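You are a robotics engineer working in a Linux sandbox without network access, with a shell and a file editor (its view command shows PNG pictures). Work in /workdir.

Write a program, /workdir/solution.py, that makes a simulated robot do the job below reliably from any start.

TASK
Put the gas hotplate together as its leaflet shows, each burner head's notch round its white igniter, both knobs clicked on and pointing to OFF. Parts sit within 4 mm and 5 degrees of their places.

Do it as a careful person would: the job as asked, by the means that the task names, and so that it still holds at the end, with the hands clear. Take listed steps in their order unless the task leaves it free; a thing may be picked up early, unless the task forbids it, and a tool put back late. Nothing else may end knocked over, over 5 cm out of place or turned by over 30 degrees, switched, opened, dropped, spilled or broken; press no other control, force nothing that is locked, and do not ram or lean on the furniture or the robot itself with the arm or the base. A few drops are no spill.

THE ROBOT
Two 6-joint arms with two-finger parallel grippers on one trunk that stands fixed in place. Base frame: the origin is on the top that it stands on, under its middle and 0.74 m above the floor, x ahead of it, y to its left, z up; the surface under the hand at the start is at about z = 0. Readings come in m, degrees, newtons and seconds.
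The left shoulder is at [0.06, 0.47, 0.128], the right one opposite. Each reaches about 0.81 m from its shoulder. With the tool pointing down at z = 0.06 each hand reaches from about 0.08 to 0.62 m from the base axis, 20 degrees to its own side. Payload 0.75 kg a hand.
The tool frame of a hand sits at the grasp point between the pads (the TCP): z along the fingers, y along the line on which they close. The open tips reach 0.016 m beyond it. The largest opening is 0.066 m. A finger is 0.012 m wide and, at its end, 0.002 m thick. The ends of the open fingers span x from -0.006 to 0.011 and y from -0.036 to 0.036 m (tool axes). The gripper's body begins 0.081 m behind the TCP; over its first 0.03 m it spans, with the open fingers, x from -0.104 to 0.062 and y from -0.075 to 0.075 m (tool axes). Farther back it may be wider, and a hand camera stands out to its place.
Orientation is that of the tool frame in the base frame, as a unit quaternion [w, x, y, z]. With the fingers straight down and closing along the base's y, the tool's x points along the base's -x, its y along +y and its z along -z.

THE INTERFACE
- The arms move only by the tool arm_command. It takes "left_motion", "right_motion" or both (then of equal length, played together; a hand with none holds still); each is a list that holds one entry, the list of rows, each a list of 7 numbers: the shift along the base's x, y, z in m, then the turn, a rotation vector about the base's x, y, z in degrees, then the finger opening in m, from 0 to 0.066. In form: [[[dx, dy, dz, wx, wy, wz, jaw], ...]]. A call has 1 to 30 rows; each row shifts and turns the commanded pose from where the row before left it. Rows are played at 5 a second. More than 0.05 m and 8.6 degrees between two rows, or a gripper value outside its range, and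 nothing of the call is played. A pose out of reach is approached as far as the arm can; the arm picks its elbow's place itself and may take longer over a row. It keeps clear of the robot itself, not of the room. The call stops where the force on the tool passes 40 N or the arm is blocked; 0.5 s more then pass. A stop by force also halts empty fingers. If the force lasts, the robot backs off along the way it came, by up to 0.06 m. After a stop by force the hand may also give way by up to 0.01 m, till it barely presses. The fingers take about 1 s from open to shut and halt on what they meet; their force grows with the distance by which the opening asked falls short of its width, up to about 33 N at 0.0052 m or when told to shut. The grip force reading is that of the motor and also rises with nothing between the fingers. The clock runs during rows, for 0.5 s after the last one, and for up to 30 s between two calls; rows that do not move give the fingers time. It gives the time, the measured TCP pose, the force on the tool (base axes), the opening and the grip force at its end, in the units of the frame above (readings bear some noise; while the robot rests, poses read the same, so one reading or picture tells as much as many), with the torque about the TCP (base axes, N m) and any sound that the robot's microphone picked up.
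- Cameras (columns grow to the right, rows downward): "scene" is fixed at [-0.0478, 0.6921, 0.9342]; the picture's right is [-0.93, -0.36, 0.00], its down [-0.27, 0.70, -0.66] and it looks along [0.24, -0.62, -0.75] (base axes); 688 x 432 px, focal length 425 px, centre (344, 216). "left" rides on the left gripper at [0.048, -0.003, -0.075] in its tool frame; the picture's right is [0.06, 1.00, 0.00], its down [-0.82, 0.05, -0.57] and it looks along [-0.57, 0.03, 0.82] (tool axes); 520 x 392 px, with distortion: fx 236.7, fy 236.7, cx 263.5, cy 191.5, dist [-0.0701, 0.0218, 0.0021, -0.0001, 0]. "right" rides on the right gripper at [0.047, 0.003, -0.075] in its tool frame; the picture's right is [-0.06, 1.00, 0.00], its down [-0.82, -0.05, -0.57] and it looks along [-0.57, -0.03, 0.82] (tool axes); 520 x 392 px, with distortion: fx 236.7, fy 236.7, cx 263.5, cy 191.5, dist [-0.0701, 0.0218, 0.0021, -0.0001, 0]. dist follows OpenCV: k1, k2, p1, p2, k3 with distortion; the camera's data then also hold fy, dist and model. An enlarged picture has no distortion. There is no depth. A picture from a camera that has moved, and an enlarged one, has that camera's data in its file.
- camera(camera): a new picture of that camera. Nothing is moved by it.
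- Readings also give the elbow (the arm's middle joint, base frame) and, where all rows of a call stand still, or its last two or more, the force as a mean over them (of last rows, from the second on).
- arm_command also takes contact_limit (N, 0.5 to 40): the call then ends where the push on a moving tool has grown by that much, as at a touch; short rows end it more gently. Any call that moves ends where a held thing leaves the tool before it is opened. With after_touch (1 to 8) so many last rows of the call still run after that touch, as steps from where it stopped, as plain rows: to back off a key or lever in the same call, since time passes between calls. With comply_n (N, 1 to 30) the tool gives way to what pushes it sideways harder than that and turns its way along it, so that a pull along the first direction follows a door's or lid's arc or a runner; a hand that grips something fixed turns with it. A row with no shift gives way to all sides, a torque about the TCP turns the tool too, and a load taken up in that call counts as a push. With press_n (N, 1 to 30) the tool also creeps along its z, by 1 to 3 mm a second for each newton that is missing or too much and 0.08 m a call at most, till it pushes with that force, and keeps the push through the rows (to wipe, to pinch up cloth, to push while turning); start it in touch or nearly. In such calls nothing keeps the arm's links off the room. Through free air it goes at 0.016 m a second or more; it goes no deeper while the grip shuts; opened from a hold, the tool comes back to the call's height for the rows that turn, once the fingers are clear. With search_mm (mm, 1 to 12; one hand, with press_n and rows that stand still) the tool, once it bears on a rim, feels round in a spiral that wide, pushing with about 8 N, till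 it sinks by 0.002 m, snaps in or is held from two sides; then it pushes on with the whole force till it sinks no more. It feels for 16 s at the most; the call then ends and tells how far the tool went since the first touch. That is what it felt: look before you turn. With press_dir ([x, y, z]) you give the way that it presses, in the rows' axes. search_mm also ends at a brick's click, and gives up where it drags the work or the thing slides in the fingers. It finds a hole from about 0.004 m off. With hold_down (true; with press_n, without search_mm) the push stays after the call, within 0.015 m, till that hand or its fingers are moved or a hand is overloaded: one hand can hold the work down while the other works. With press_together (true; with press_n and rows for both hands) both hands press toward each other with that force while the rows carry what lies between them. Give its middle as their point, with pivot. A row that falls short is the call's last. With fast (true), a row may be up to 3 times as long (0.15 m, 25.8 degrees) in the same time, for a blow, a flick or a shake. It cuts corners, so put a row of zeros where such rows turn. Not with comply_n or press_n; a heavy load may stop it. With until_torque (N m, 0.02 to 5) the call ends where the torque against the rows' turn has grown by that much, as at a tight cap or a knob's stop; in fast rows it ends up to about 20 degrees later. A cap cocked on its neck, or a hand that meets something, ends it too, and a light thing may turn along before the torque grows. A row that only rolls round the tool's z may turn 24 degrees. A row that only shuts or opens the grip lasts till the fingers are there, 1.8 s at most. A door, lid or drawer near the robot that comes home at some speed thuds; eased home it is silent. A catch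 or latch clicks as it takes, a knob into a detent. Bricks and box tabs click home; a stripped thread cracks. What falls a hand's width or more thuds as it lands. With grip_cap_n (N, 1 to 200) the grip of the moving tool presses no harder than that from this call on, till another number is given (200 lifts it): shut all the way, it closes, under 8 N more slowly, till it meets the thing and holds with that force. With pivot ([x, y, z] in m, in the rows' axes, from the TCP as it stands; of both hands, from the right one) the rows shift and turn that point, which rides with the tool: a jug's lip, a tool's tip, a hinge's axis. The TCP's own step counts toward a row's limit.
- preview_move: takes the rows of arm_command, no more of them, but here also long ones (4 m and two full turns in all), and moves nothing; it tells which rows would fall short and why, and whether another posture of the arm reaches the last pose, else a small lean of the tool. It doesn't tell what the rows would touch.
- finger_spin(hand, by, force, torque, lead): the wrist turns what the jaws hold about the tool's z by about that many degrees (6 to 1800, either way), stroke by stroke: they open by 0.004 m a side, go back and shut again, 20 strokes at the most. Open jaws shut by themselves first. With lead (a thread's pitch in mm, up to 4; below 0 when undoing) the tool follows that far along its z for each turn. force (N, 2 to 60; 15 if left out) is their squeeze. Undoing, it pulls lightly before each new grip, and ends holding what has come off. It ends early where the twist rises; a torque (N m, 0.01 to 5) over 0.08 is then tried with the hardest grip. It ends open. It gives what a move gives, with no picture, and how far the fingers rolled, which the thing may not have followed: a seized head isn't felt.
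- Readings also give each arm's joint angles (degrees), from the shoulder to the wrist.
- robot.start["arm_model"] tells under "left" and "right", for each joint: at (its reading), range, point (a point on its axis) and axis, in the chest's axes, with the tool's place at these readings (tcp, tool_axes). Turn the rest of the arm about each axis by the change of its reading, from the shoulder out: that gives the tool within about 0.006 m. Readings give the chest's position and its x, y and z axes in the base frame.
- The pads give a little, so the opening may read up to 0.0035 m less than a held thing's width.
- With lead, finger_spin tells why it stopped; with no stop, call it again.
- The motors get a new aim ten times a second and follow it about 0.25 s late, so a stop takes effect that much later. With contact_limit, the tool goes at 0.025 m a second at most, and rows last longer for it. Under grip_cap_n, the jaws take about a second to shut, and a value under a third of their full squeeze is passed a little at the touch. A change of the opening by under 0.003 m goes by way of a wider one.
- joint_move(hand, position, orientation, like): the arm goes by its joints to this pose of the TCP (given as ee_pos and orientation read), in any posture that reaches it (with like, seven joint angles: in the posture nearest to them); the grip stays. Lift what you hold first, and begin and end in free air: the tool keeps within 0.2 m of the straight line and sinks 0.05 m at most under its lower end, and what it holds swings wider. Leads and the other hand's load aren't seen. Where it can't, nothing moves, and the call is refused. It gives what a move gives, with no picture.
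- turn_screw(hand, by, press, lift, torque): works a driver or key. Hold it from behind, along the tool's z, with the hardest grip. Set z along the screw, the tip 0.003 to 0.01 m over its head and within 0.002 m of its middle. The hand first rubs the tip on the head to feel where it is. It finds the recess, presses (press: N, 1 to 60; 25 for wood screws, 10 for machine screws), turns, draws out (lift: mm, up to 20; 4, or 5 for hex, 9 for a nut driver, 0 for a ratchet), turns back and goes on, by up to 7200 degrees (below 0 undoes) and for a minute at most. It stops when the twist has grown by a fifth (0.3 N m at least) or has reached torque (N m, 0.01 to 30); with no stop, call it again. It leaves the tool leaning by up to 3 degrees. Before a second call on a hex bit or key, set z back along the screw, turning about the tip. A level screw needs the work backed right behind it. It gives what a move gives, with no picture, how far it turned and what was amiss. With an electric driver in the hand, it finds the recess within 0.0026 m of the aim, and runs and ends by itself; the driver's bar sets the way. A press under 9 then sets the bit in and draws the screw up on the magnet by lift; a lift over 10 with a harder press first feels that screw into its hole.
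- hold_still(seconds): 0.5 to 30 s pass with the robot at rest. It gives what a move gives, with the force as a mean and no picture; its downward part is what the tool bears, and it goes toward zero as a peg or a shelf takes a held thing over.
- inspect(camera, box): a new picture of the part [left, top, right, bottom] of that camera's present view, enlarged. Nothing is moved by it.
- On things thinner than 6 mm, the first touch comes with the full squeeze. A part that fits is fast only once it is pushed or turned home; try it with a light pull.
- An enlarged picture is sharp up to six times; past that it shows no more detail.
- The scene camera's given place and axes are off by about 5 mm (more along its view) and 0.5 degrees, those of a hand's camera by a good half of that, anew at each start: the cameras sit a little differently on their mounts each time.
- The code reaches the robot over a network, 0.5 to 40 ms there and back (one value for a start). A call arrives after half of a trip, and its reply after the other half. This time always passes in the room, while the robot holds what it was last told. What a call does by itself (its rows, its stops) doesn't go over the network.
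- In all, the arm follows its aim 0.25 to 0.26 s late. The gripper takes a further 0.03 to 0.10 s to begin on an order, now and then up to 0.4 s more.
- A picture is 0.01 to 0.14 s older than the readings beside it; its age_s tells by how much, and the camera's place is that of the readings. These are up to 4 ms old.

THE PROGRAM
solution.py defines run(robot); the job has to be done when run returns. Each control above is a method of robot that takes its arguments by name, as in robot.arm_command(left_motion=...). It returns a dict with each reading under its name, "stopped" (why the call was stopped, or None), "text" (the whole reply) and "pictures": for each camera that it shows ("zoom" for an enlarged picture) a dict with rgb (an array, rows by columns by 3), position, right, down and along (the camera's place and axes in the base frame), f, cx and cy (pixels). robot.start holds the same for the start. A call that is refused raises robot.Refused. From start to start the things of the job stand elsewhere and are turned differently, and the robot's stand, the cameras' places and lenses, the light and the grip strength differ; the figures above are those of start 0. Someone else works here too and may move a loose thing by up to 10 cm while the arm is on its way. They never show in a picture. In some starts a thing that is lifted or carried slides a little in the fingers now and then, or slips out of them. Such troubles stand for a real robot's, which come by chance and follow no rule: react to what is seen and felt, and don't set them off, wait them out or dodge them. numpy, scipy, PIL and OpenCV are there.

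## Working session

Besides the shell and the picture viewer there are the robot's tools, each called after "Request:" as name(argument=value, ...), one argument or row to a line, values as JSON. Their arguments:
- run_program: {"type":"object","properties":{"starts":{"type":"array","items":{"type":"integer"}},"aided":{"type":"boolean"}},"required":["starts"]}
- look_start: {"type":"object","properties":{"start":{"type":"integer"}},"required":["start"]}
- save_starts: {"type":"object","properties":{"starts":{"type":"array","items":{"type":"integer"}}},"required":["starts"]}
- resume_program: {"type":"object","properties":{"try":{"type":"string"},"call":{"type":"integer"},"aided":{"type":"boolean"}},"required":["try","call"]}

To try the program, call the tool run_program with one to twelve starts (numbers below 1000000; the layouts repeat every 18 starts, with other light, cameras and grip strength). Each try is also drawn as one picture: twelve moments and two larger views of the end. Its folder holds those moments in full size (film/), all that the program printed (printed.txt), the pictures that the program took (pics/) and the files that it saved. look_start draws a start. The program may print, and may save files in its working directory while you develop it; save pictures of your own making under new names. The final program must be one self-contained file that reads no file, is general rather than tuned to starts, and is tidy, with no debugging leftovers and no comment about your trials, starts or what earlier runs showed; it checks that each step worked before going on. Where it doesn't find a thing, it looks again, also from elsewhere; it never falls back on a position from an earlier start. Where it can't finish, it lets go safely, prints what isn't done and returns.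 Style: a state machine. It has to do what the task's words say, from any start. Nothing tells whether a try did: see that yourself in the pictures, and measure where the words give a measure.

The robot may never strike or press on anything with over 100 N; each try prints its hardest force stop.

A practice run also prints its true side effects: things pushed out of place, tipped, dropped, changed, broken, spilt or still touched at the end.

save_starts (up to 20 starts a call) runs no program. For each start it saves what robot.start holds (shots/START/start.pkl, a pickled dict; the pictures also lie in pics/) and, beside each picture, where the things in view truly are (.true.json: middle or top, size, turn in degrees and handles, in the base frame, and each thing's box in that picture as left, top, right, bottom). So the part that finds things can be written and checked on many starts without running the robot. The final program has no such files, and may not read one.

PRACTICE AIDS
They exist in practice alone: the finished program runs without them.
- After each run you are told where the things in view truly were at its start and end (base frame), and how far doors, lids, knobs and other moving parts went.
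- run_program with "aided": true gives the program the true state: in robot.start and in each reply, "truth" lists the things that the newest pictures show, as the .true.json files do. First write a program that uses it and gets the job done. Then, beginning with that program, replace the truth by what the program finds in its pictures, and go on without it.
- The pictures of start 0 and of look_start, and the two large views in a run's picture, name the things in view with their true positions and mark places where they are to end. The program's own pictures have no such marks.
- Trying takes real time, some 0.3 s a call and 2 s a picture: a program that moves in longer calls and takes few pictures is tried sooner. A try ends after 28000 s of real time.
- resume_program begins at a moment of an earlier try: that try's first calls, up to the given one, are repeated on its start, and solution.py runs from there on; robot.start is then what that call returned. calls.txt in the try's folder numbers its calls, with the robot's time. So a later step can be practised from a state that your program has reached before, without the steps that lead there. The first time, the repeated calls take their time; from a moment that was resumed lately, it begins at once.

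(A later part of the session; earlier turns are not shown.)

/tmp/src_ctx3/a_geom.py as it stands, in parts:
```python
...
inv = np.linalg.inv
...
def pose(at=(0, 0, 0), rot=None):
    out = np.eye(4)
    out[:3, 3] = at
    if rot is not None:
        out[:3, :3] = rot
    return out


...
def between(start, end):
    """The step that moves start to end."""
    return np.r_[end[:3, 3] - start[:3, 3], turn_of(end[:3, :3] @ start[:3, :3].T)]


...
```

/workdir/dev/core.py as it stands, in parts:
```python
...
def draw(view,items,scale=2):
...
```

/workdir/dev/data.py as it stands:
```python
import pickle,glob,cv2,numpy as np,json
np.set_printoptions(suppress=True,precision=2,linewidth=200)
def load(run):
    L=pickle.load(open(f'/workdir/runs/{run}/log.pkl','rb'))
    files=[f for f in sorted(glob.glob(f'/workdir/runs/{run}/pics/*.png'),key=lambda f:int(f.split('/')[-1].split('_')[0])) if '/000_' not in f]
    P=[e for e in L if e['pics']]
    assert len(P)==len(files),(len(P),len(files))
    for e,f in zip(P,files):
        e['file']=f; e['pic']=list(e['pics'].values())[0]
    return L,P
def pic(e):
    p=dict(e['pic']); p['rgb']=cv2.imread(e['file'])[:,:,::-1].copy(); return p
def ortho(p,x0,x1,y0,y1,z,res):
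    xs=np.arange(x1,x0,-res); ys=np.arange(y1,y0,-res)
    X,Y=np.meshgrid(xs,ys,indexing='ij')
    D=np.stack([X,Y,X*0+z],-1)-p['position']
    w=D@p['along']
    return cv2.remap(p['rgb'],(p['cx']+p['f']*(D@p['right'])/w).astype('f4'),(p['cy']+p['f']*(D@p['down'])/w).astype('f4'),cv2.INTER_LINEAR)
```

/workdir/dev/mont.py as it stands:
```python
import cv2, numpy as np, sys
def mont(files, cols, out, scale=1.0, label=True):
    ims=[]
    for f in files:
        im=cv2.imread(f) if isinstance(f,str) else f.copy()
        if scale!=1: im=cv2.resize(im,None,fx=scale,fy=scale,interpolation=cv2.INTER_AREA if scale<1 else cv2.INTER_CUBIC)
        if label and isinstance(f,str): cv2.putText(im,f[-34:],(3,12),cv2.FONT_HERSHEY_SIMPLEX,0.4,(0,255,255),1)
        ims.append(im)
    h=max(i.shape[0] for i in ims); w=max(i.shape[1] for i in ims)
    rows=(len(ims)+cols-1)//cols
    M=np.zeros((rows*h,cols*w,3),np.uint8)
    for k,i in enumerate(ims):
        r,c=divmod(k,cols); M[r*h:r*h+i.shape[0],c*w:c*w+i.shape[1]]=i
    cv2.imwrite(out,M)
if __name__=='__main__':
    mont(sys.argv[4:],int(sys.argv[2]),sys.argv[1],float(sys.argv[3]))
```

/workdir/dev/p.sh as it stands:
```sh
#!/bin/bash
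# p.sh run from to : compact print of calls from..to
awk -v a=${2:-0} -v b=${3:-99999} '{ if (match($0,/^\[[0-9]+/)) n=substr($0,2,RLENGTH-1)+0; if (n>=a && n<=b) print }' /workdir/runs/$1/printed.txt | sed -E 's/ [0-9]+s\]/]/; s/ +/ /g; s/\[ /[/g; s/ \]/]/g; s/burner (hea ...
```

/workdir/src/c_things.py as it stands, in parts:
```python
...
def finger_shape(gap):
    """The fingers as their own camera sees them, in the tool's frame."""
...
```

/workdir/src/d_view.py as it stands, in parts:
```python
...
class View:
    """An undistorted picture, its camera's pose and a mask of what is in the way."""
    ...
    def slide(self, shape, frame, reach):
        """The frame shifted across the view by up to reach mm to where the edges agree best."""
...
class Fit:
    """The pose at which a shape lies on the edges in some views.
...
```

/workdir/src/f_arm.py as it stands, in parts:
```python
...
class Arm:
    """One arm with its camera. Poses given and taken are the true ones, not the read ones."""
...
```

```bash
cd /workdir; W=330 dev/p.sh 027_start211 0 545 | grep -v "meas.*at \[.*tilt.*sup 0.[0-4]" | cut -c1-330 | grep -E "calib|lower|GRASP|APPROACH|load|grip|bearings" | head -90; grep -h calib runs/02[1-5]_*/printed.txt | cut -c1-300
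```

```text
[50] calib 13 miss 1.27 plate [370.4 -15.74 64. 0. 0. -0.4] (array([0.1, -0. , -2. , 0.8, 1.4, 6.1]), array([-1.4, 2.9, 4.2, 0.2, 0.3, 1.7])) (array([-0.5, 0.2, 0. , 0.6, 0.5, -2.9]), array([0.8, 0.4, -1.4, -0.3, 0. , 0.3]))
[93] APPROACH pan left burner 1 from [388. 325. -1.] to [371. 72. 53.] cost 3.09 lean 0 yaws 165 150
[107] GRASP
[117] lower 11.0/2 10.1/4 7.5/6 6.9/5 5.0/5 4.0/7 3.8/11 stray 1.57
GRASP: the fingers do not get round the pan
[126] APPROACH pan left burner 1 from [388. 319. -2.] to [371. 72. 53.] cost 3.10 lean 0 yaws 180 150
[138] GRASP
[153] lower 10.0/5 9.6/6 6.1/5 4.1/4 3.2/8 2.9/10 stray 1.32
[160] load pan True sup 0.34 0.99 10 at [400.7 321.6 9.1] d [5.7 2.7 -12.7 1.2 -0.2 0.] | T [9.7 -2.7 -3.] yaw 0.0 tilt 1
[160] grip vs plan [-6.5 3. 14.6 -1.3 -0. -0.1] gap 1.3
[164] load pan True sup 0.94 0.94 1 at [369.8 73.9 109.1] d [0.1 0.1 -0.6 0.4 -0.2 0.] | T [3.7 -4.1 0.1] yaw 0.0 tilt 1
[164] grip vs plan [-6.5 3.1 15.2 -1.7 -0. -0.1] gap 1.3
[164] bearings True 1 sup 0.85 359 [-3.41 3. 0.45 -0.01 -0.21 0.19]
[170] load pan True sup 0.95 0.95 1 at [370.7 71.7 93.2] d [0. 0.1 -0.1 0.2 -0.1 0.] | T [0.7 -1.3 0.2] yaw 0.0 tilt 0
[170] grip vs plan [-6.5 3.2 15.3 -1.9 -0. -0.1] gap 1.3
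[170] bearings True 1 sup 0.87 332 [0.38 0.47 0.25 -0.06 -0.1 -0.]
[174] load pan True sup 0.96 0.96 1 at [371.6 72.1 83.6] d [0. 0. 0. 0.1 -0.1 0.] | T [1.6 -0.9 -0.4] yaw 0.0 tilt 0
[174] grip vs plan [-6.5 3.3 15.3 -2. -0.1 -0.1] gap 1.3
[174] bearings True 1 sup 0.86 270 [-0.49 0.33 0.25 0.01 0.12 0.06]
[193] lower 35.1/1 32.2/-0 30.9/1 28.7/2 25.8/2 24.6/2 22.1/2 20.0/2 15.9/2 14.3/1 12.7/2 9.8/2 5.6/1 5.0/1 4.5/5 4.4/11 stray 2.03
[203] bearings True 1 sup 0.89 159 [0.36 -1.25 -0.13 0.15 0.18 -0.01]
[205] APPROACH pan left burner 0 from [631. 287. -1.] to [120. -100. 0.] cost 5.24 lean 0 yaws -120 165
[220] GRASP
[233] lower 10.3/2 9.1/6 8.0/5 6.9/4 5.7/4 4.1/3 3.9/6 3.6/13 stray 1.06
GRASP: the fingers do not get round the pan
[244] APPROACH pan left burner 0 from [630. 286. -2.] to [120. -100. 0.] cost 5.18 lean 0 yaws -105 165
[258] GRASP
[267] lower 10.0/5 9.1/6 8.9/5 8.7/6 7.5/6 3.1/4 2.6/9 stray 1.21
[274] load pan True sup 0.32 0.94 6 at [629.9 293.2 10.9] d [-3.3 6.1 -12.2 0.5 1.1 -0.] | T [2. -0.9 -1.1] yaw 0.0 tilt 1
[274] grip vs plan [-4.3 3. 14.2 -1.1 0. -0.] gap 1.3
[278] load pan True sup 0.96 0.96 1 at [120.1 -99.9 110.6] d [0. 0.2 -0.8 0.7 -0.2 0.] | T [2.1 -0.1 0.6] yaw 0.0 tilt 1
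[292] lower 19.1/1 17.5/1 15.9/1 14.7/1 13.4/1 11.5/1 9.9/3 9.4/6 stray 1.48
[303] APPROACH pan right burner -1 from [120. -100. 1.] to [370. -104. 53.] cost 3.14 lean 0 yaws -150 -135
APPROACH: the pan is not where it was
[320] APPROACH pan right burner -1 from [44. -141. 1.] to [370. -104. 53.] cost 3.08 lean 0 yaws -105 -135
[335] GRASP
[343] lower 10.5/2 9.5/2 7.5/2 5.7/2 3.0/2 0.9/1 0.4/2 -0.5/1 stray 1.51
[350] load pan True sup 0.94 0.94 1 at [43.6 -140.7 25.5] d [1.1 -1. -0.9 0.1 -0.6 -0.] | T [-0.6 2.2 0.5] yaw 0.0 tilt 1
[350] grip vs plan [-0.1 -1.1 0.2 0.6 -0. -0.2] gap 1.3
[354] load pan True sup 0.92 0.92 1 at [368.2 -103.7 110.4] d [-0. -0. -0.1 -0.1 -0.1 0.] | T [0.2 -0.7 -0.6] yaw 0.0 tilt 0
[354] grip vs plan [-0.1 -1.1 0.3 0.7 -0. -0.2] gap 1.3
[354] bearings True 1 sup 0.88 225 [-0.36 0.23 0.84 -0.21 -0.03 -0.16]
[358] load pan True sup 0.92 0.92 1 at [370.7 -104.1 93.6] d [-0. 0. -0.1 0. 0. -0.] | T [-0.3 -1.1 -0.4] yaw 0.0 tilt 0
[358] grip vs plan [-0.1 -1. 0.3 0.7 -0. -0.2] gap 1.3
[358] bearings True 1 sup 0.91 253 [0.35 0.37 0.32 -0.2 0.06 0.02]
[363] load pan True sup 0.92 0.92 1 at [369.5 -104.6 81.8] d [0. -0. 0.1 -0.1 -0. -0.] | T [0.5 -0.5 -0.2] yaw 0.0 tilt 0
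[363] grip vs plan [-0.1 -1.1 0.2 0.7 -0. -0.2] gap 1.3
[363] bearings True 1 sup 0.92 226 [-0.19 -0.15 -0.18 -0.03 0.14 -0.06]
[391] lower 30.0/1 29.7/1 28.8/2 24.0/1 23.3/1 22.5/1 19.0/1 18.7/1 16.7/0 15.8/1 14.6/2 12.7/1 9.7/1 8.3/1 6.8/1 5.5/1 4.3/5 4.2/11 stray 2.6
[400] bearings True 1 sup 0.94 168 [-0. -0.01 0.14 0.13 0.05 0.07]
[405] bearings True 1 sup 0.9 355 [-0.2 0.71 0.86 0.08 0.03 -0.03]
[408] bearings True 1 sup 0.87 389 [2.41 -1.5 -0.07 0.05 0.1 0.43]
[412] bearings True 1 sup 0.84 381 [-0.83 4.22 0.14 -0.17 -0.13 -0.65]
[416] bearings True 1 sup 0.91 353 [-0.41 -0.02 0.36 0.04 0.07 -0.01]
[419] bearings True 1 sup 0.88 368 [0.2 0.02 -0.03 0.02 -0.14 -0.11]
[423] bearings True 1 sup 0.88 364 [0.12 0.07 -0.13 -0.05 0.02 0.18]
[425] APPROACH head left burner 1 from [339. 513. -3.] to [371. 72. 62.] cost 2.36 lean 0 yaws -86 -0
[439] GRASP
[447] lower 13.4/2 10.8/3 10.0/7 stray 0.43
GRASP: the fingers do not get round the head
[456] APPROACH head left burner 1 from [336. 514. -3.] to [371. 72. 62.] cost 2.43 lean 0 yaws -101 -15
[468] GRASP
[477] lower 13.6/2 11.6/2 10.4/3 9.7/9 stray 1.2
GRASP: the fingers do not get round the head
[485] APPROACH head left burner 1 from [336. 513. -3.] to [371. 72. 62.] cost 2.44 lean 0 yaws -71 15
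[497] GRASP
[506] lower 12.8/3 11.2/3 9.5/3 9.3/16 stray 0.2
GRASP: the fingers do not get round the head
[515] APPROACH head left burner 1 from [335. 513. -3.] to [371. 72. 62.] cost 2.52 lean 0 yaws -56 30
[527] GRASP
[532] lower 15.4/3 13.8/3 10.6/3 9.6/7 stray 0.57
GRASP: the fingers do not get round the head
[50 102s] calib 14 miss 0.39 plate [370.72 -19.8   64.     0.     0.    -0.42] (array([ 0.3, -0.1, -0.1,  1.6, -1.6,  3.7]), array([ 0.9,  3.3,  5.5, -0.1,  0. , -0.2])) (array([ 0.7, -0.2,  0.3, -3.2, -0.1,  1.7]), array([-0.9,  3. ,  2.6, -0.2, -0.2,  0.2]))
[50 101s] calib 14 miss 0.48 plate [370.04  36.33  64.     0.     0.     0.35] (array([-0.7, -0.1,  0. ,  0.8,  0.9, -0. ]), array([-3.6,  1.6,  2.2,  0. ,  0.2, -0. ])) (array([-0.4,  0.1,  0.3,  1.3, -0.3, -2.8]), array([-0.2,  1.7,  0.8,  0.1,  0.3, -0.3]))
[51 102s] calib 14 miss 0.5 plate [369.54 -12.27  64.     0.     0.     0.79] (array([-0.5,  0.3, -0.2, -0.1,  1.8, -3.7]), array([-2.2,  0.7,  2.6, -0. ,  0.3, -0.2])) (array([ 2.3,  0.3, -0.4, -3.5, -2.1, -3.1]), array([-2.7,  7.8,  2.1, -0.2,  0. , -0.1]))
[50 101s] calib 14 miss 0.61 plate [317.97  36.99  64.     0.     0.     0.06] (array([ 0.2,  0.4,  0.1, -1.6,  1.1,  1.4]), array([-2.4, -1.2,  2.7,  0.1,  0.1, -0.1])) (array([-0.5,  0. , -0. ,  1.2,  0.8, -4.5]), array([ 0.7, -0.5, -2.8, -0.1, -0. , -0.1]))
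[50 100s] calib 12 miss 0.36 plate [375.3  -20.27  64.     0.     0.    -0.67] (array([ 0.2, -0.2, -0.2,  1.4, -2.8, -1.1]), array([ 1.4, -2.4, -1.9, -0. ,  0.3, -0. ])) (array([-0.2,  0. ,  0. , -1.5,  0.2, -0.4]), array([-2.9,  1.7,  5.6,  0. , -0.1, -0.1]))
[49 98s] calib 14 miss 0.54 plate [373.49 -12.46  64.     0.     0.     0.25] (array([ 0.8,  0.4, -0.3, -2.6, -0.6, -0.7]), array([ 0.7, -3.6, -1.8, -0. ,  0.3, -0.2])) (array([ 1.1,  0.2, -0.6, -1.4, -1.7,  1.7]), array([ 3. ,  2.1, -2.9, -0.1, -0.2, -0.3]))
[50 100s] calib 14 miss 0.4 plate [369.27  36.42  64.     0.     0.     0.28] (array([-0.4, -0.1,  0.3,  0.4,  0.4, -0.5]), array([ 1.6, -4.2, -1.7,  0. ,  0. ,  0.1])) (array([-0.1, -0.2,  0.3,  1.1, -0.7,  0.4]), array([-2.5,  0.2,  1.8,  0.1, -0.3,  0.1]))
[51 103s] calib 14 miss 0.39 plate [368.67 -17.11  64.     0.     0.    -0.39] (array([-0.7, -0.4,  0.3,  2.5,  0. , -3.7]), array([-2.5,  1.7,  2.3,  0.3,  0.3, -0.3])) (array([-1.6, -0.3,  0.3,  2.4,  2.3, -1.6]), array([-3.3,  1. ,  2.6, -0.1,  0. ,  0.3]))
[49 101s] calib 14 miss 0.43 plate [369.01 -14.75  64.     0.     0.     0.65] (array([-1.7,  0. , -0.3,  3.6,  2.5, -0. ]), array([ 3.8,  0.2, -4.3,  0.2,  0.2,  0.1])) (array([ 0.5, -0.4,  0.3, -1.1, -0.5, -0.7]), array([ 2.3, -3.1, -0.3, -0.3, -0. ,  0.4]))
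[50 105s] calib 14 miss 0.5 plate [373.12 -62.37  64.     0.     0.     0.31] (array([-0.5, -0.1,  0.3, -0.2,  0.2, -0.3]), array([-7.6,  1.6,  2.7, -0.1, -0. ,  0.1])) (array([-0.3, -0.6,  0.5,  2.1, -2. , -1.2]), array([ 4.4, -0.5, -0.1,  0. , -0.1,  0.1]))
[50 101s] calib 14 miss 0.59 plate [368.05  36.46  64.     0.     0.     0.24] (array([-0.1,  0.3, -0.2, -0.3,  1.2, -1.5]), array([-1.8,  1.5, -0.5, -0.1,  0. , -0. ])) (array([ 0.4, -0.1,  0.3,  0.2, -0.8,  2.1]), array([-3.9,  0.2,  1.2,  0.1,  0.1,  0.1]))
[49 100s] calib 14 miss 0.44 plate [371.48 -13.78  64.     0.     0.     0.04] (array([ 0.7,  0.3, -0.2, -2.1, -0.4,  4.8]), array([ 4.1,  1.6, -3. , -0.1,  0.2, -0.2])) (array([-0.1,  0.1,  0.1,  0.4, -0.6, -2. ]), array([ 2.8, -3.4,  0.4,  0.1,  0. , -0.2]))
[50 98s] calib 14 miss 0.54 plate [370.73 -12.42  64.     0.     0.     0.84] (array([-0.6,  0.2, -0.2, -0. ,  1.8, -3.6]), array([-1.3, -1.2,  0.8, -0.3,  0.1, -0.2])) (array([ 2.1,  0.4, -0.4, -3.6, -2.1, -3.1]), array([-1.7,  2.1,  1.7,  0. ,  0. ,  0.1]))
[49 95s] calib 11 miss 0.49 plate [371.28 -15.74  64.     0.     0.    -0.31] (array([-0.1,  0.1,  0. ,  0.7, -0.5,  4.8]), array([-1.2,  0.1, -1.1, -0.1, -0. , -0. ])) (array([-0.6,  0. ,  0.2,  0.5,  0.3, -3.1]), array([-0.4,  2.1, -2.6, -0.1,  0.2, -0.1]))
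[49 97s] calib 14 miss 0.62 plate [318.07  36.85  64.     0.     0.     0.12] (array([ 0.2,  0.4,  0.3, -1.6,  0.9,  1.5]), array([ 0.3,  1.2,  2.9, -0.2,  0.1, -0. ])) (array([-0.4,  0. , -0.1,  1.1,  1. , -4.6]), array([ 3.7,  2.8,  3.7, -0.1,  0.3, -0.1]))
[49 98s] calib 14 miss 0.34 plate [373.94 -20.14  64.     0.     0.    -0.71] (array([ 0.4, -0.1, -0.1,  1.5, -2.8, -0.8]), array([ 1.5, -2.9, -2.5, -0.1,  0.4,  0. ])) (array([-0.2, -0. ,  0.1, -1.4,  0.1, -0.3]), array([-0.6,  0.9,  2.2,  0.1,  0.1, -0.1]))
[50 99s] calib 14 miss 0.54 plate [376.26 -12.49  64.     0.     0.     0.17] (array([ 0.5,  0.5, -0.4, -2.6, -0.5, -1.2]), array([ 2. ,  1. , -1.3, -0.1,  0. , -0.3])) (array([ 0.9,  0.3, -0.7, -1.3, -1.6,  1.2]), array([-4.3, -3. ,  4.1, -0.2,  0. ,  0.1]))
[50 99s] calib 14 miss 0.42 plate [370.08  36.81  64.     0.     0.     0.48] (array([-0.4, -0.2,  0.3,  0.4,  0.4, -0.3]), array([ 1.9, -1.2,  1.3,  0.1, -0. , -0.2])) (array([-0.3, -0.3,  0.5,  1.1, -0.8,  0.1]), array([-3.7, -2.7,  3. ,  0.1, -0. , -0.2]))
[50 98s] calib 14 miss 0.48 plate [369.21 -17.64  64.     0.     0.    -0.52] (array([-0.8, -0.3,  0.2,  2.5, -0. , -3.8]), array([-1.1,  1. ,  0.4, -0. ,  0.1, -0.4])) (array([-1.7, -0.4,  0.3,  2.3,  2.4, -1.5]), array([ 0.8,  2.7,  0.7, -0. , -0.1, -0.1]))
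[49 98s] calib 13 miss 0.79 plate [370.58 -13.98  64.     0.     0.     0.  ] (array([ 0.9, -0. ,  0.2, -2. , -1.1,  2.9]), array([ 2.5, -2.7, -4.7,  0.2,  0.4, -0.3])) (array([ 0. ,  0.2, -0.3,  0.1,  0. ,  0.2]), array([-0.3,  1.8,  1.3, -0.1, -0.1, -0.1]))
[49 98s] calib 14 miss 0.44 plate [369.47 -15.01  64.     0.     0.     0.48] (array([-1.8, -0.1, -0.2,  3.7,  2.3, -0. ]), array([ 1.8,  0.5,  1.8, -0.1,  0.2, -0.3])) (array([ 0.5, -0.2,  0.3, -1.2, -0.4, -0.4]), array([ 0.6,  0.9,  1.3, -0.1,  0.2,  0. ]))
[50 97s] calib 14 miss 0.44 plate [372.72 -66.14  64.     0.     0.    -0.53] (array([ 2.6,  0. , -0.1, -5.3, -2.8, -1. ]), array([-0.7, -0. ,  2.9, -0.2,  0.3, -0. ])) (array([-0.9, -0. ,  0.1,  1.9,  0.1,  0.1]), array([ 4.4,  1. , -5.2, -0.1,  0. , -0. ]))
[50 100s] calib 14 miss 0.54 plate [317.9   36.86  64.     0.     0.     0.02] (array([ 0.2,  0.4,  0.2, -1.6,  1. ,  1.4]), array([-2.4, -1.3,  2.7,  0.1,  0.1, -0.1])) (array([-0.4, -0. ,  0.1,  1.1,  0.7, -4.5]), array([ 0.7, -0.5, -2.9, -0.1, -0. , -0.1]))
[49 98s] calib 14 miss 0.68 plate [317.93  36.76  64.     0.     0.     0.11] (array([ 0.2,  0.4,  0.3, -1.6,  0.8,  1.5]), array([ 0.4,  1.3,  2.8, -0.2,  0.1, -0. ])) (array([-0.4, -0. , -0.1,  1.1,  1. , -4.5]), array([ 3.7,  2.8,  3.7, -0.1,  0.3, -0.1]))
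[49 98s] calib 14 miss 0.52 plate [315.66  36.1   64.     0.     0.    -0.03] (array([ 0.4,  0.4,  0.3, -1.6,  0.9,  1.5]), array([ 3.2, -0.9, -4.8,  0. , -0.3, -0.2])) (array([-0.2, -0. ,  0.1,  1.1,  0.9, -4.1]), array([ 2.2, -0.2,  0.6,  0.2,  0.1,  0.2]))
[60 121s] calib 13 miss 0.34 plate [375.93 -20.12  64.     0.     0.    -0.63] (array([ 0.1, -0.1, -0.2,  1.5, -2.7, -1.1]), array([-0.9, -0.3,  1.9,  0.1, -0.1, -0.4])) (array([-0.4,  0.1,  0. , -1.4,  0.2, -0.6]), array([ 0.2, -2.7,  2.8,  0. ,  0.2, -0. ]))
[156 268s] calib 14 miss 0.44 plate [376.06 -19.92  64.     0.     0.    -0.62] (array([ 0.1, -0.1, -0.3,  1.5, -2.6, -1.1]), array([-1. , -0.3,  2.7,  0.1, -0.1, -0.4])) (array([-0.4,  0.2, -0.1, -1.4,  0.2, -0.6]), array([ 0.2, -2.7,  2.8,  0.1,  0.1, -0. ]))
[504 748s] calib 14 miss 0.5 plate [376.18 -20.34  64.     0.     0.    -0.62] (array([ 0.2, -0.1, -0.3,  1.5, -2.7, -1.1]), array([-1. , -0.4,  2.2,  0.1, -0. , -0.4])) (array([-0.4,  0.1,  0.1, -1.4,  0.2, -0.6]), array([ 0.3, -2.7,  2.9,  0.1,  0.1, -0.1]))
[734 1069s] calib 14 miss 0.48 plate [376.13 -20.2   64.     0.     0.    -0.63] (array([ 0.2, -0.1, -0.3,  1.5, -2.7, -1.1]), array([-1. , -0.4,  2.5,  0. , -0. , -0.4])) (array([-0.4,  0. ,  0.1, -1.4,  0.1, -0.6]), array([ 0.2, -2.7,  2.9,  0. ,  0.2, -0.1]))
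[912 1315s] calib 14 miss 0.45 plate [376.25 -20.16  64.     0.     0.    -0.64] (array([ 0.1, -0.1, -0.2,  1.5, -2.7, -1.1]), array([-0.9, -0.4,  2.1,  0.1, -0.1, -0.4])) (array([-0.3,  0. ,  0.1, -1.5,  0.1, -0.5]), array([-0. , -2.6,  3. ,  0.1,  0.2, -0.1]))
[996 1467s] calib 14 miss 0.45 plate [375.71 -20.44  64.     0.     0.    -0.64] (array([ 0.2, -0.1, -0.2,  1.5, -2.7, -1. ]), array([-0.9, -0.3,  2. ,  0.1, -0.1, -0.4])) (array([-0.3, -0.1,  0.2, -1.5,  0.1, -0.5]), array([-0. , -2.6,  2.9,  0.1,  0.2, -0.1]))
[1123 1646s] calib 14 miss 0.4 plate [375.91 -20.25  64.     0.     0.    -0.66] (array([ 0.2, -0.1, -0.3,  1.5, -2.7, -1.1]), array([-1. , -0.4,  2.3,  0.1, -0. , -0.4])) (array([-0.3,  0. ,  0.2, -1.4,  0.1, -0.5]), array([ 0.2, -2.6,  2.8,  0. ,  0.2, -0.1]))
[1283 1872s] calib 12 miss 0.36 plate [376.18 -20.33  64.     0.     0.    -0.63] (array([ 0.2,  0.1, -0.3,  1.4, -2.7, -1.1]), array([-0.8, -0.2,  1.6,  0.1, -0.1, -0.4])) (array([-0.4,  0.1,  0. , -1.4,  0.2, -0.5]), array([ 0.2, -2.6,  2.9,  0. ,  0.2, -0.1]))
[1420 2076s] calib 6 miss 0.42 plate [376.63 -20.07  64.     0.     0.    -0.6 ] (array([ 0.1,  0.1, -0.4,  1.4, -2.6, -1.1]), array([-0.8, -0.3,  1.6,  0.1, -0. , -0.4])) (array([-0.3,  0.3, -0.4, -1.6,  0.6, -0.4]), array([ 0.2, -2.9,  3.6,  0. ,  0.1, -0.1]))
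[1545 2272s] calib 6 miss 0.35 plate [375.83 -20.42  64.     0.     0.    -0.61] (array([ 0.3,  0. , -0.3,  1.4, -2.7, -1. ]), array([-1. , -0.3,  1.9,  0.1, -0. , -0.4])) (array([-0.2,  0.2, -0.2, -1.6,  0.4, -0.4]), array([ 0.4, -2.9,  3.1,  0. ,  0.1, -0.1]))
[50 99s] calib 14 miss 0.53 plate [374.94 -12.44  64.     0.     0.     0.21] (array([ 0.7,  0.5, -0.3, -2.5, -0.6, -0.9]), array([ 0.5,  1.2,  1.4, -0. ,  0. , -0.2])) (array([ 0.9,  0.3, -0.6, -1.3, -1.7,  1.5]), array([-1. , -2.6,  4.9,  0.1,  0.2, -0.2]))
[50 98s] calib 10 miss 0.42 plate [368.24  36.61  64.     0.     0.     0.17] (array([-0.3, -0.1,  0.3,  0.3,  0.5, -0.5]), array([0.4, 0.9, 0.5, 0.2, 0.2, 0.2])) (array([-0.1, -0.2,  0.4,  1.1, -0.9,  0.5]), array([-1.7, -0.6, -0.7,  0.2,  0.2,  0.3]))
[53 104s] calib 14 miss 0.64 plate [317.95  36.73  64.     0.     0.     0.08] (array([ 0.2,  0.4,  0.3, -1.6,  0.9,  1.5]), array([ 0.3,  1.3,  2.9, -0.2,  0.1, -0. ])) (array([-0.5,  0. , -0. ,  1.1,  1. , -4.5]), array([ 3.8,  2.9,  3.5, -0.1,  0.3, -0.1]))
[810 1126s] calib 14 miss 0.71 plate [317.85  36.84  64.     0.     0.     0.16] (array([ 0.2,  0.5,  0.2, -1.6,  1. ,  1.7]), array([ 0.3,  1.2,  3. , -0.2,  0.1, -0. ])) (array([-0.4,  0.1, -0.1,  1.1,  1. , -4.5]), array([ 3.8,  2.7,  3.4, -0.1,  0.3, -0.2]))
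[1486 2449s] calib 14 miss 0.7 plate [318.44  36.42  64.     0.     0.     0.12] (array([ 0.1,  0.4,  0.2, -1.5,  0.9,  1.6]), array([ 0.4,  1.3,  2.8, -0.2,  0.1,  0.1])) (array([-0.6,  0. , -0. ,  1.2,  1. , -4.6]), array([ 3.9,  2.9,  3.3, -0.1,  0.2, -0.2]))
[59 123s] calib 14 miss 0.54 plate [376.03 -19.96  64.     0.     0.    -0.56] (array([ 0.1, -0.1, -0.1,  1.5, -2.7, -1.1]), array([-0.6, -0.3,  1.6,  0.1, -0.1, -0.4])) (array([-0.4,  0.1, -0. , -1.4,  0.2, -0.6]), array([ 0.1, -2.6,  3. ,  0.1,  0.2, -0. ]))
[646 942s] calib 14 miss 0.46 plate [375.76 -19.86  64.     0.     0.    -0.61] (array([ 0.2, -0.1, -0.2,  1.5, -2.6, -1.1]), array([-0.7, -0.3,  2.2,  0.1, -0.2, -0.4])) (array([-0.3,  0.2, -0.1, -1.4,  0.3, -0.5]), array([ 0.3, -2.7,  2.9,  0. ,  0.1, -0.1]))
[1192 1638s] calib 14 miss 0.32 plate [376.14 -20.2   64.     0.     0.    -0.56] (array([ 0.1, -0.1, -0.2,  1.6, -2.8, -1. ]), array([-0.9, -0.2,  1.6,  0.1, -0. , -0.3])) (array([-0.4,  0.1, -0.1, -1.3,  0.3, -0.6]), array([ 0.3, -2.7,  3.1,  0.1,  0.1, -0.1]))
[55 108s] calib 14 miss 0.41 plate [366.65 -17.91  64.     0.     0.    -0.44] (array([-0.5, -0.3,  0.3,  2.5, -0.1, -3.4]), array([ 3.5,  0.7, -4.6, -0.1,  0.1, -0.2])) (array([-1.5, -0.3,  0.3,  2.3,  2.4, -1.3]), array([-1.3,  2.4,  1.5,  0. ,  0.2,  0.3]))
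[635 1002s] calib 14 miss 0.51 plate [365.77 -17.78  64.     0.     0.    -0.46] (array([-0.4, -0.4,  0.4,  2.6, -0.1, -3.3]), array([ 3.8,  0.7, -4.7, -0. , -0. , -0.2])) (array([-1.4, -0.3,  0.3,  2.4,  2.5, -1.2]), array([-1.2,  2.3,  1.8, -0. ,  0.1,  0.2]))
[1138 1680s] calib 13 miss 0.5 plate [366.23 -18.16  64.     0.     0.    -0.48] (array([-0.6, -0.3,  0.3,  2.7, -0.1, -3.5]), array([ 3.6,  0.9, -4.9, -0. ,  0. , -0.1])) (array([-1.5, -0.4,  0.5,  2.5,  2.3, -1.2]), array([-1. ,  2.6,  0.9,  0.1,  0.1,  0.2]))
[53 104s] calib 13 miss 0.42 plate [372.19 -14.07  64.     0.     0.    -0.06] (array([ 0.8,  0.1,  0.2, -2.2, -1.1,  2.8]), array([ 1.8, -1.6,  0.1,  0.1,  0. , -0.1])) (array([-0.1,  0. , -0.2,  0. , -0.1,  0.3]), array([-0.3,  0.9,  3.3,  0.1,  0.1, -0.1]))
[699 1014s] calib 14 miss 0.53 plate [372.06 -13.58  64.     0.     0.    -0.03] (array([ 0.8,  0.1,  0.1, -2.2, -1. ,  2.9]), array([ 2. , -1.6, -0. ,  0.1, -0.1, -0.1])) (array([-0.1,  0.2, -0.5,  0.1,  0.1,  0.3]), array([-0.3,  1. ,  3.9,  0.1,  0. , -0.1]))
[1269 1753s] calib 13 miss 0.5 plate [372.47 -14.49  64.     0.     0.    -0.12] (array([ 0.7,  0.1,  0.1, -2.1, -1.1,  2.7]), array([ 1.9, -1.7, -0.1,  0. , -0. , -0. ])) (array([-0.2,  0.1, -0.3,  0.1, -0. ,  0.3]), array([-0.1,  1.1,  3.2,  0.2,  0. , -0.1]))
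[50 98s] calib 14 miss 0.52 plate [316.57  36.76  64.     0.     0.     0.04] (array([ 0.3,  0.3,  0.2, -1.6,  1.1,  1.5]), array([-2.2, -1.2,  3.1,  0.1,  0.2, -0.2])) (array([-0.3,  0.1, -0. ,  1.1,  0.8, -4.4]), array([ 0.9, -0.9, -3.1, -0.1, -0.1, -0.1]))
[49 96s] calib 14 miss 0.5 plate [317.33  36.21  64.     0.     0.     0.1 ] (array([ 0.3,  0.4,  0.1, -1.6,  1. ,  1.6]), array([ 0.4,  1.4,  3.1, -0.1,  0.1, -0. ])) (array([-0.4, -0. ,  0. ,  1.1,  0.9, -4.5]), array([ 3.5,  2.4,  3.5, -0. ,  0.4, -0.1]))
[51 100s] calib 14 miss 0.25 plate [368.87 -14.82  64.     0.     0.     0.53] (array([-1.7, -0. , -0.3,  3.6,  2.4,  0.1]), array([ 0.8,  1.5,  4.9, -0.1, -0.1, -0.2])) (array([ 0.5, -0.3,  0.3, -1.1, -0.5, -0.4]), array([-3.2,  1.8,  5. ,  0. , -0.3, -0.1]))
[50 97s] calib 13 miss 0.33 plate [373.98 -65.83  64.     0.     0.    -0.58] (array([ 2.6,  0.1, -0.3, -5.3, -2.6, -1.3]), array([ 2.3,  1.1, -6.1,  0.2, -0. , -0.3])) (array([-1.1,  0. , -0. ,  1.9,  0.1, -0. ]), array([-2.6, -1.6,  2.2,  0. , -0.2, -0.1]))
[50 100s] calib 14 miss 0.39 plate [373.52 -61.62  64.     0.     0.     0.29] (array([-0.5, -0.1,  0.2, -0.1,  0.3, -0.5]), array([ 1. ,  0.4, -0.8,  0. ,  0.1, -0.1])) (array([-0.4, -0.5,  0.2,  2.1, -1.8, -1.3]), array([-2.4, -3.5,  0.4, -0.1,  0.2, -0. ]))
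[50 102s] calib 14 miss 0.4 plate [369.23  36.53  64.     0.     0.     0.31] (array([-0.1,  0.3, -0.1, -0.3,  1.1, -1.6]), array([-2.2, -1.3,  6. ,  0. , -0.1, -0.2])) (array([ 0.2, -0. ,  0.2,  0.1, -0.8,  1.9]), array([-4.1, -0.8,  1.8,  0.1, -0.1,  0.3]))
[50 100s] calib 14 miss 0.37 plate [371.16 -14.13  64.     0.     0.     0.01] (array([ 0.7,  0.3, -0.2, -2. , -0.5,  4.8]), array([-0.6, -1.9,  5.9,  0.2,  0.1, -0.4])) (array([-0. ,  0.2,  0. ,  0.3, -0.4, -1.5]), array([ 3. , -1.5, -0.4,  0.3, -0.2,  0.1]))
[49 96s] calib 14 miss 0.25 plate [321.13  35.71  64.     0.     0.    -0.28] (array([ 0.8, -0. , -0. , -1.8, -0.8, -1.2]), array([-3.5, -1.4,  6.4, -0.3,  0.2, -0.1])) (array([-1.3, -0.5,  0.4,  3.1,  0.1,  3.2]), array([ 2.7,  2.1, -1.3, -0.4,  0.2,  0. ]))
```

```bash
cd /workdir/dev; ls; cat core.py | head -40; python3 - <<'E'
import pickle
L=pickle.load(open('/workdir/runs/027_start211/log.pkl','rb'))
for e in L[:50]:
    if e['pics']: print(e['n'],e['call'],e['args'],e.get('gap'))
E
ls ../runs/027_start211/pics | head -30
```

```text
backlash.py
bear_test.py
bias.py
body.py
build.sh
core.py
data.py
drops.sh
ed.py
ev.sh
final_026.py
fing.pkl
gaps.py
grates.py
hist.py
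hp.pkl
inserts.py
last.py
leads.py
lib0.py
margins.py
mont.py
moved.py
nearfoot.py
p.sh
plan_test.py
plot.py
remeasure.py
retries.py
sag.py
scene_test.py
show.py
slides.py
spy.py
steps.py
sups.py
t1.py
t10.py
t11.py
t12.py
t2.py
t3.py
t4.py
t5.py
t6.py
t7.py
t8.py
t9.py
x_blind.py
x_drop2.py
x_foot.py
x_hold.py
x_probe.py
x_redo.py
x_short.py
x_survey.py
yawtest.py
import glob
for _f in sorted(glob.glob('/workdir/src/[a-z]_*.py')): exec(compile(open(_f).read(),_f,'exec'))
from data import *
def draw(view,items,scale=2):
    im=cv2.resize(view.rgb[:,:,::-1],None,fx=scale,fy=scale,interpolation=cv2.INTER_CUBIC)
    m=cv2.resize(view.hidden,im.shape[1::-1],interpolation=cv2.INTER_NEAREST)
    cv2.drawContours(im,cv2.findContours(m,cv2.RETR_LIST,cv2.CHAIN_APPROX_NONE)[0],-1,(255,128,0),1)
    for shape,frame in items:
        _,P,px,n=view.outline(shape,frame)
        if len(P)==0: continue
        off,cl=view.edges_across(px,n,4)
        w=max(.8,.15*view.scale_at(frame[:3,3]))
        ok=(cl*np.exp(-.5*(off/w)**2)).max(1)>.25
        for p,o in zip(px,ok): cv2.circle(im,tuple(np.round(((p+.5)*scale-.5)*8).astype(int)),8 if scale>1.2 else 5,(0,255,0) if o else (255,0,255),-1,cv2.LINE_AA,3)
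    return im
def bundle(build,dims,obs,fixed=(),iters=8,w0=3,sd=2.0):
    """obs: list of [view, frame]"""
    keys=[k for k in dims if k not in fixed]; d0=dict(dims)
    for it in range(iters):
        sh=build(dims); shs=[build({**dims,k:dims[k]+1e-4}) for k in keys]
        K=len(keys); A=np.eye(K)/sd**2; b=np.array([d0[k]-dims[k] for k in keys])/sd**2; back=[]; sup=[]
        for o in obs:
            v,F=o; idx,P,px,n=v.outline(sh,F)
            width=max(.8,w0*0.7**it)
            off,cl=v.edges_across(px,n,int(2.5*width)+2)
            f=Fit.__new__(Fit); f.frame=F
            rows,miss,w,hit=f._equations((v,P,px,n,off,cl,width)); sup.append(hit.mean())
            eye=apply(inv(F),v.frame[:3,3])
            D=np.array([np.sum(((s.contour(eye)[0][idx]-P)@F[:3,:3].T)*rows[:,:3],1)/1e-4 for s in shs]).T
            U=rows.T@(rows*w[:,None])+np.eye(6)*.01; W=rows.T@(D*w[:,None]); g=rows.T@(w*miss)
            Ui=inv(U); A+=D.T@(D*w[:,None])-W.T@Ui@W; b+=D.T@(w*miss)-W.T@Ui@g; back.append((Ui,W,g))
        x=np.linalg.solve(A,b)
        for k,dx in zip(keys,x): dims[k]+=dx
        for o,(Ui,W,g) in zip(obs,back): o[1]=moved(o[1],Ui@(g-W@x))
    s=np.sqrt(np.diag(inv(A)))
    print(' '.join(f'{k}={dims[k]:.2f}({e:.2f})' for k,e in zip(keys,s)),'support',np.round(sup,2) if len(sup)<12 else np.mean(sup))
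    return build(dims)
from mont import mont
3 inspect {'camera': 'scene', 'box': [0, 0, 688, 432]} None
4 inspect {'camera': 'scene', 'box': [291, 167, 426, 294]} None
5 inspect {'camera': 'scene', 'box': [162, 54, 405, 291]} None
8 inspect {'camera': 'left', 'box': [126, 110, 399, 214]} 65.8
10 inspect {'camera': 'left', 'box': [126, 110, 399, 214]} 45.0
12 inspect {'camera': 'left', 'box': [126, 110, 399, 214]} 29.7
14 inspect {'camera': 'left', 'box': [60, 0, 460, 300]} 65.9
16 inspect {'camera': 'left', 'box': [60, 0, 460, 300]} 65.9
18 inspect {'camera': 'left', 'box': [60, 0, 460, 300]} 65.9
20 inspect {'camera': 'left', 'box': [60, 0, 460, 300]} 65.9
22 inspect {'camera': 'left', 'box': [60, 0, 460, 300]} 65.9
24 inspect {'camera': 'left', 'box': [60, 0, 460, 300]} 65.9
26 inspect {'camera': 'left', 'box': [60, 0, 460, 300]} 65.9
30 inspect {'camera': 'right', 'box': [128, 110, 401, 213]} 66.0
32 inspect {'camera': 'right', 'box': [128, 110, 401, 213]} 45.199999999999996
34 inspect {'camera': 'right', 'box': [128, 110, 401, 213]} 30.099999999999998
36 inspect {'camera': 'right', 'box': [60, 0, 460, 300]} 65.8
38 inspect {'camera': 'right', 'box': [60, 0, 460, 300]} 65.8
41 inspect {'camera': 'right', 'box': [60, 0, 460, 300]} 65.8
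43 inspect {'camera': 'right', 'box': [60, 0, 460, 300]} 65.8
45 inspect {'camera': 'right', 'box': [60, 0, 460, 300]} 65.8
47 inspect {'camera': 'right', 'box': [60, 0, 460, 300]} 65.8
49 inspect {'camera': 'right', 'box': [60, 0, 460, 300]} 65.8
000_left.json
000_left.png
000_right.json
000_right.png
000_scene.json
000_scene.png
004_zoom.json
004_zoom.png
005_zoom.json
005_zoom.png
006_zoom.json
006_zoom.png
010_zoom.json
010_zoom.png
012_zoom.json
012_zoom.png
014_zoom.json
014_zoom.png
017_zoom.json
017_zoom.png
019_zoom.json
019_zoom.png
022_zoom.json
022_zoom.png
024_zoom.json
024_zoom.png
027_zoom.json
027_zoom.png
030_zoom.json
030_zoom.png
```

```bash
cd /workdir/dev; cat data.py mont.py; sed -n 1,30p show.py; cat ../runs/027_start211/pics/010_zoom.json; cat ../runs/027_start211/pics/000_left.json; ls ../shots | tr '\n' ' '
```

```text
import pickle,glob,cv2,numpy as np,json
np.set_printoptions(suppress=True,precision=2,linewidth=200)
def load(run):
    L=pickle.load(open(f'/workdir/runs/{run}/log.pkl','rb'))
    files=[f for f in sorted(glob.glob(f'/workdir/runs/{run}/pics/*.png'),key=lambda f:int(f.split('/')[-1].split('_')[0])) if '/000_' not in f]
    P=[e for e in L if e['pics']]
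    assert len(P)==len(files),(len(P),len(files))
    for e,f in zip(P,files):
        e['file']=f; e['pic']=list(e['pics'].values())[0]
    return L,P
def pic(e):
    p=dict(e['pic']); p['rgb']=cv2.imread(e['file'])[:,:,::-1].copy(); return p
def ortho(p,x0,x1,y0,y1,z,res):
    xs=np.arange(x1,x0,-res); ys=np.arange(y1,y0,-res)
    X,Y=np.meshgrid(xs,ys,indexing='ij')
    D=np.stack([X,Y,X*0+z],-1)-p['position']
    w=D@p['along']
    return cv2.remap(p['rgb'],(p['cx']+p['f']*(D@p['right'])/w).astype('f4'),(p['cy']+p['f']*(D@p['down'])/w).astype('f4'),cv2.INTER_LINEAR)
import cv2, numpy as np, sys
def mont(files, cols, out, scale=1.0, label=True):
    ims=[]
    for f in files:
        im=cv2.imread(f) if isinstance(f,str) else f.copy()
        if scale!=1: im=cv2.resize(im,None,fx=scale,fy=scale,interpolation=cv2.INTER_AREA if scale<1 else cv2.INTER_CUBIC)
        if label and isinstance(f,str): cv2.putText(im,f[-34:],(3,12),cv2.FONT_HERSHEY_SIMPLEX,0.4,(0,255,255),1)
        ims.append(im)
    h=max(i.shape[0] for i in ims); w=max(i.shape[1] for i in ims)
    rows=(len(ims)+cols-1)//cols
    M=np.zeros((rows*h,cols*w,3),np.uint8)
    for k,i in enumerate(ims):
        r,c=divmod(k,cols); M[r*h:r*h+i.shape[0],c*w:c*w+i.shape[1]]=i
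    cv2.imwrite(out,M)
if __name__=='__main__':
    mont(sys.argv[4:],int(sys.argv[2]),sys.argv[1],float(sys.argv[3]))
"""show.py run n n ... : pictures with what was fitted on them"""
from core import *
import sys
KN={k.name:k for k in LEAFLET_ORDER}
def notes(run): return pickle.load(open(f'/workdir/runs/{run}/notes.pkl','rb'))
def view_of(L,n,frame=None):
    e=L[n-1]; v=View(pic(e),e['frame'] if frame is None else frame)
    if 'tool' in e: v.hide(finger_shape(e['gap']).hulls,v.frame@inv(e['frame'])@e['tool'],1.)
    return v
def show(run,ns,scale=1):
    L,P=load(run); N=notes(run); ims=[]
    for n in ns:
        if 'file' not in L[n-1]: continue
        v=view_of(L,n); items=[]
        for m in N:
            if m.get('view')!=n: continue
            C=v.frame@inv(m['frame'])
            if m['what']=='measure': items.append((KN[m['kind']].shape,C@m['out']))
            if m['what']=='bearings':
                items.append((joined(PLATE,[(KN[k].shape,inv(m['plate'])@F) for k,F in m['parts']]),C@m['out']))
                if len(items)==1: v.hidden=np.unpackbits(m['hidden'])[:v.hidden.size].reshape(v.hidden.shape)
        im=draw(v,items,scale); cv2.putText(im,f'{run} {n}',(4,14),0,.45,(0,255,255)); ims.append(im)
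    return ims
if __name__=='__main__':
    ims=[]; run=None
    for a in sys.argv[1:]:
        if 'start' in a: run=a
        else: ims+=show(run,range(int(a.split('-')[0]),int(a.split('-')[-1])+1))
    mont(ims,min(len(ims),3 if len(ims)<7 else 4),'/workdir/pics/m1.png')
{"position": [0.2391, 0.0412, 0.2634], "right": [0.0361, 0.9993, 0.0068], "down": [0.8657, -0.0347, 0.4994], "along": [0.4993, -0.0122, -0.8663], "f": 437.4, "cx": 261.8, "cy": 252.5, "age_s": 0.043}{"position": [0.2558, 0.1802, 0.3167], "right": [-0.059, 0.9983, 0.0083], "down": [0.8199, 0.0437, 0.5708], "along": [0.5694, 0.0405, -0.821], "f": 236.7, "cx": 263.5, "cy": 191.5, "fy": 236.7, "dist": [-0.0701, 0.0218, 0.0021, -0.0001, 0], "model": "radial", "age_s": 0.019}0 1 10 11 12 13 14 15 16 17 2 3 4 5 6 7 8 9 
```

```bash
cd /workdir/dev; cat > fing_test.py <<'E'
"""finger fits of logged runs"""
from core import *
import sys,os
class R:  # fake robot
    pass
def given(run,side,L):
    """given mount from the start's picture json and a shot's model"""
    st=pickle.load(open('/workdir/shots/%d/start.pkl'%(int(run.split('start')[1])%18),'rb'))
    r=R(); r.start=st; return Arm(r,side).given_mount
def views(run):
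    L,P=load(run); out={}
    for e in P[:40]:
        c=e['args']['camera']
        if c!='scene' and e['args']['box'][1]>100 and e['args']['box'][3]<225 and e['args']['box'][2]-e['args']['box'][0]>250 and len(out.setdefault(c,[]))<3:
            v=View(pic(e),inv(e['tool'])@e['frame']); v.smooth=np.minimum(v.smooth,230)/5; v.gap=e['gap']; out[c].append(v)
    return out
if __name__=='__main__':
    ims=[]
    for run in sys.argv[1:]:
        for side,V in views(run).items():
            for v in V:
                fingers=finger_shape(v.gap)
                starts=[v.slide(fingers,pose(d*v.frame[:3,2]),8)[0] for d in (-4,0,4)]
                F=[Fit([v],fingers,np.eye(4),(4,4,4,.1,.1,.3),start=s) for s in starts]
                print(run,side,v.gap,*[f'{f.support:.2f} {between(np.eye(4),f.frame)[[0,1,2,5]].round(1)}' for f in F])
                ims.append(draw(v,[(fingers,max(F,key=lambda f:f.support).frame)],1.25))
    mont(ims,3,'/workdir/pics/m1.png')
E
python3 fing_test.py 027_start211
```

```text
027_start211 left 65.8 0.78 [ 1.3 -2.7 -4.1 -1.6] 0.90 [-1.9  0.6  5.8 -0.2] 0.90 [-1.9  0.6  5.8 -0.2]
027_start211 left 45.0 0.80 [ 1.6 -2.  -4.6 -1.7] 0.80 [ 1.6 -2.  -4.6 -1.7] 0.80 [ 1.6 -2.  -4.6 -1.7]
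027_start211 left 29.7 0.78 [ 2.9 -1.5 -7.4 -1.8] 0.78 [ 2.9 -1.5 -7.4 -1.8] 0.78 [ 2.9 -1.5 -7.4 -1.8]
027_start211 right 66.0 0.92 [-0.7 -0.5  1.4 -0.3] 0.92 [-0.7 -0.5  1.4 -0.3] 0.92 [-0.7 -0.5  1.4 -0.3]
027_start211 right 45.199999999999996 0.97 [-0.9 -0.5  1.8 -0.3] 0.97 [-0.9 -0.5  1.8 -0.3] 0.97 [-0.9 -0.5  1.8 -0.3]
027_start211 right 30.099999999999998 0.97 [-0.7 -0.5  1.2 -0.3] 0.97 [-0.7 -0.5  1.2 -0.3] 0.97 [-0.7 -0.5  1.2 -0.3]
```

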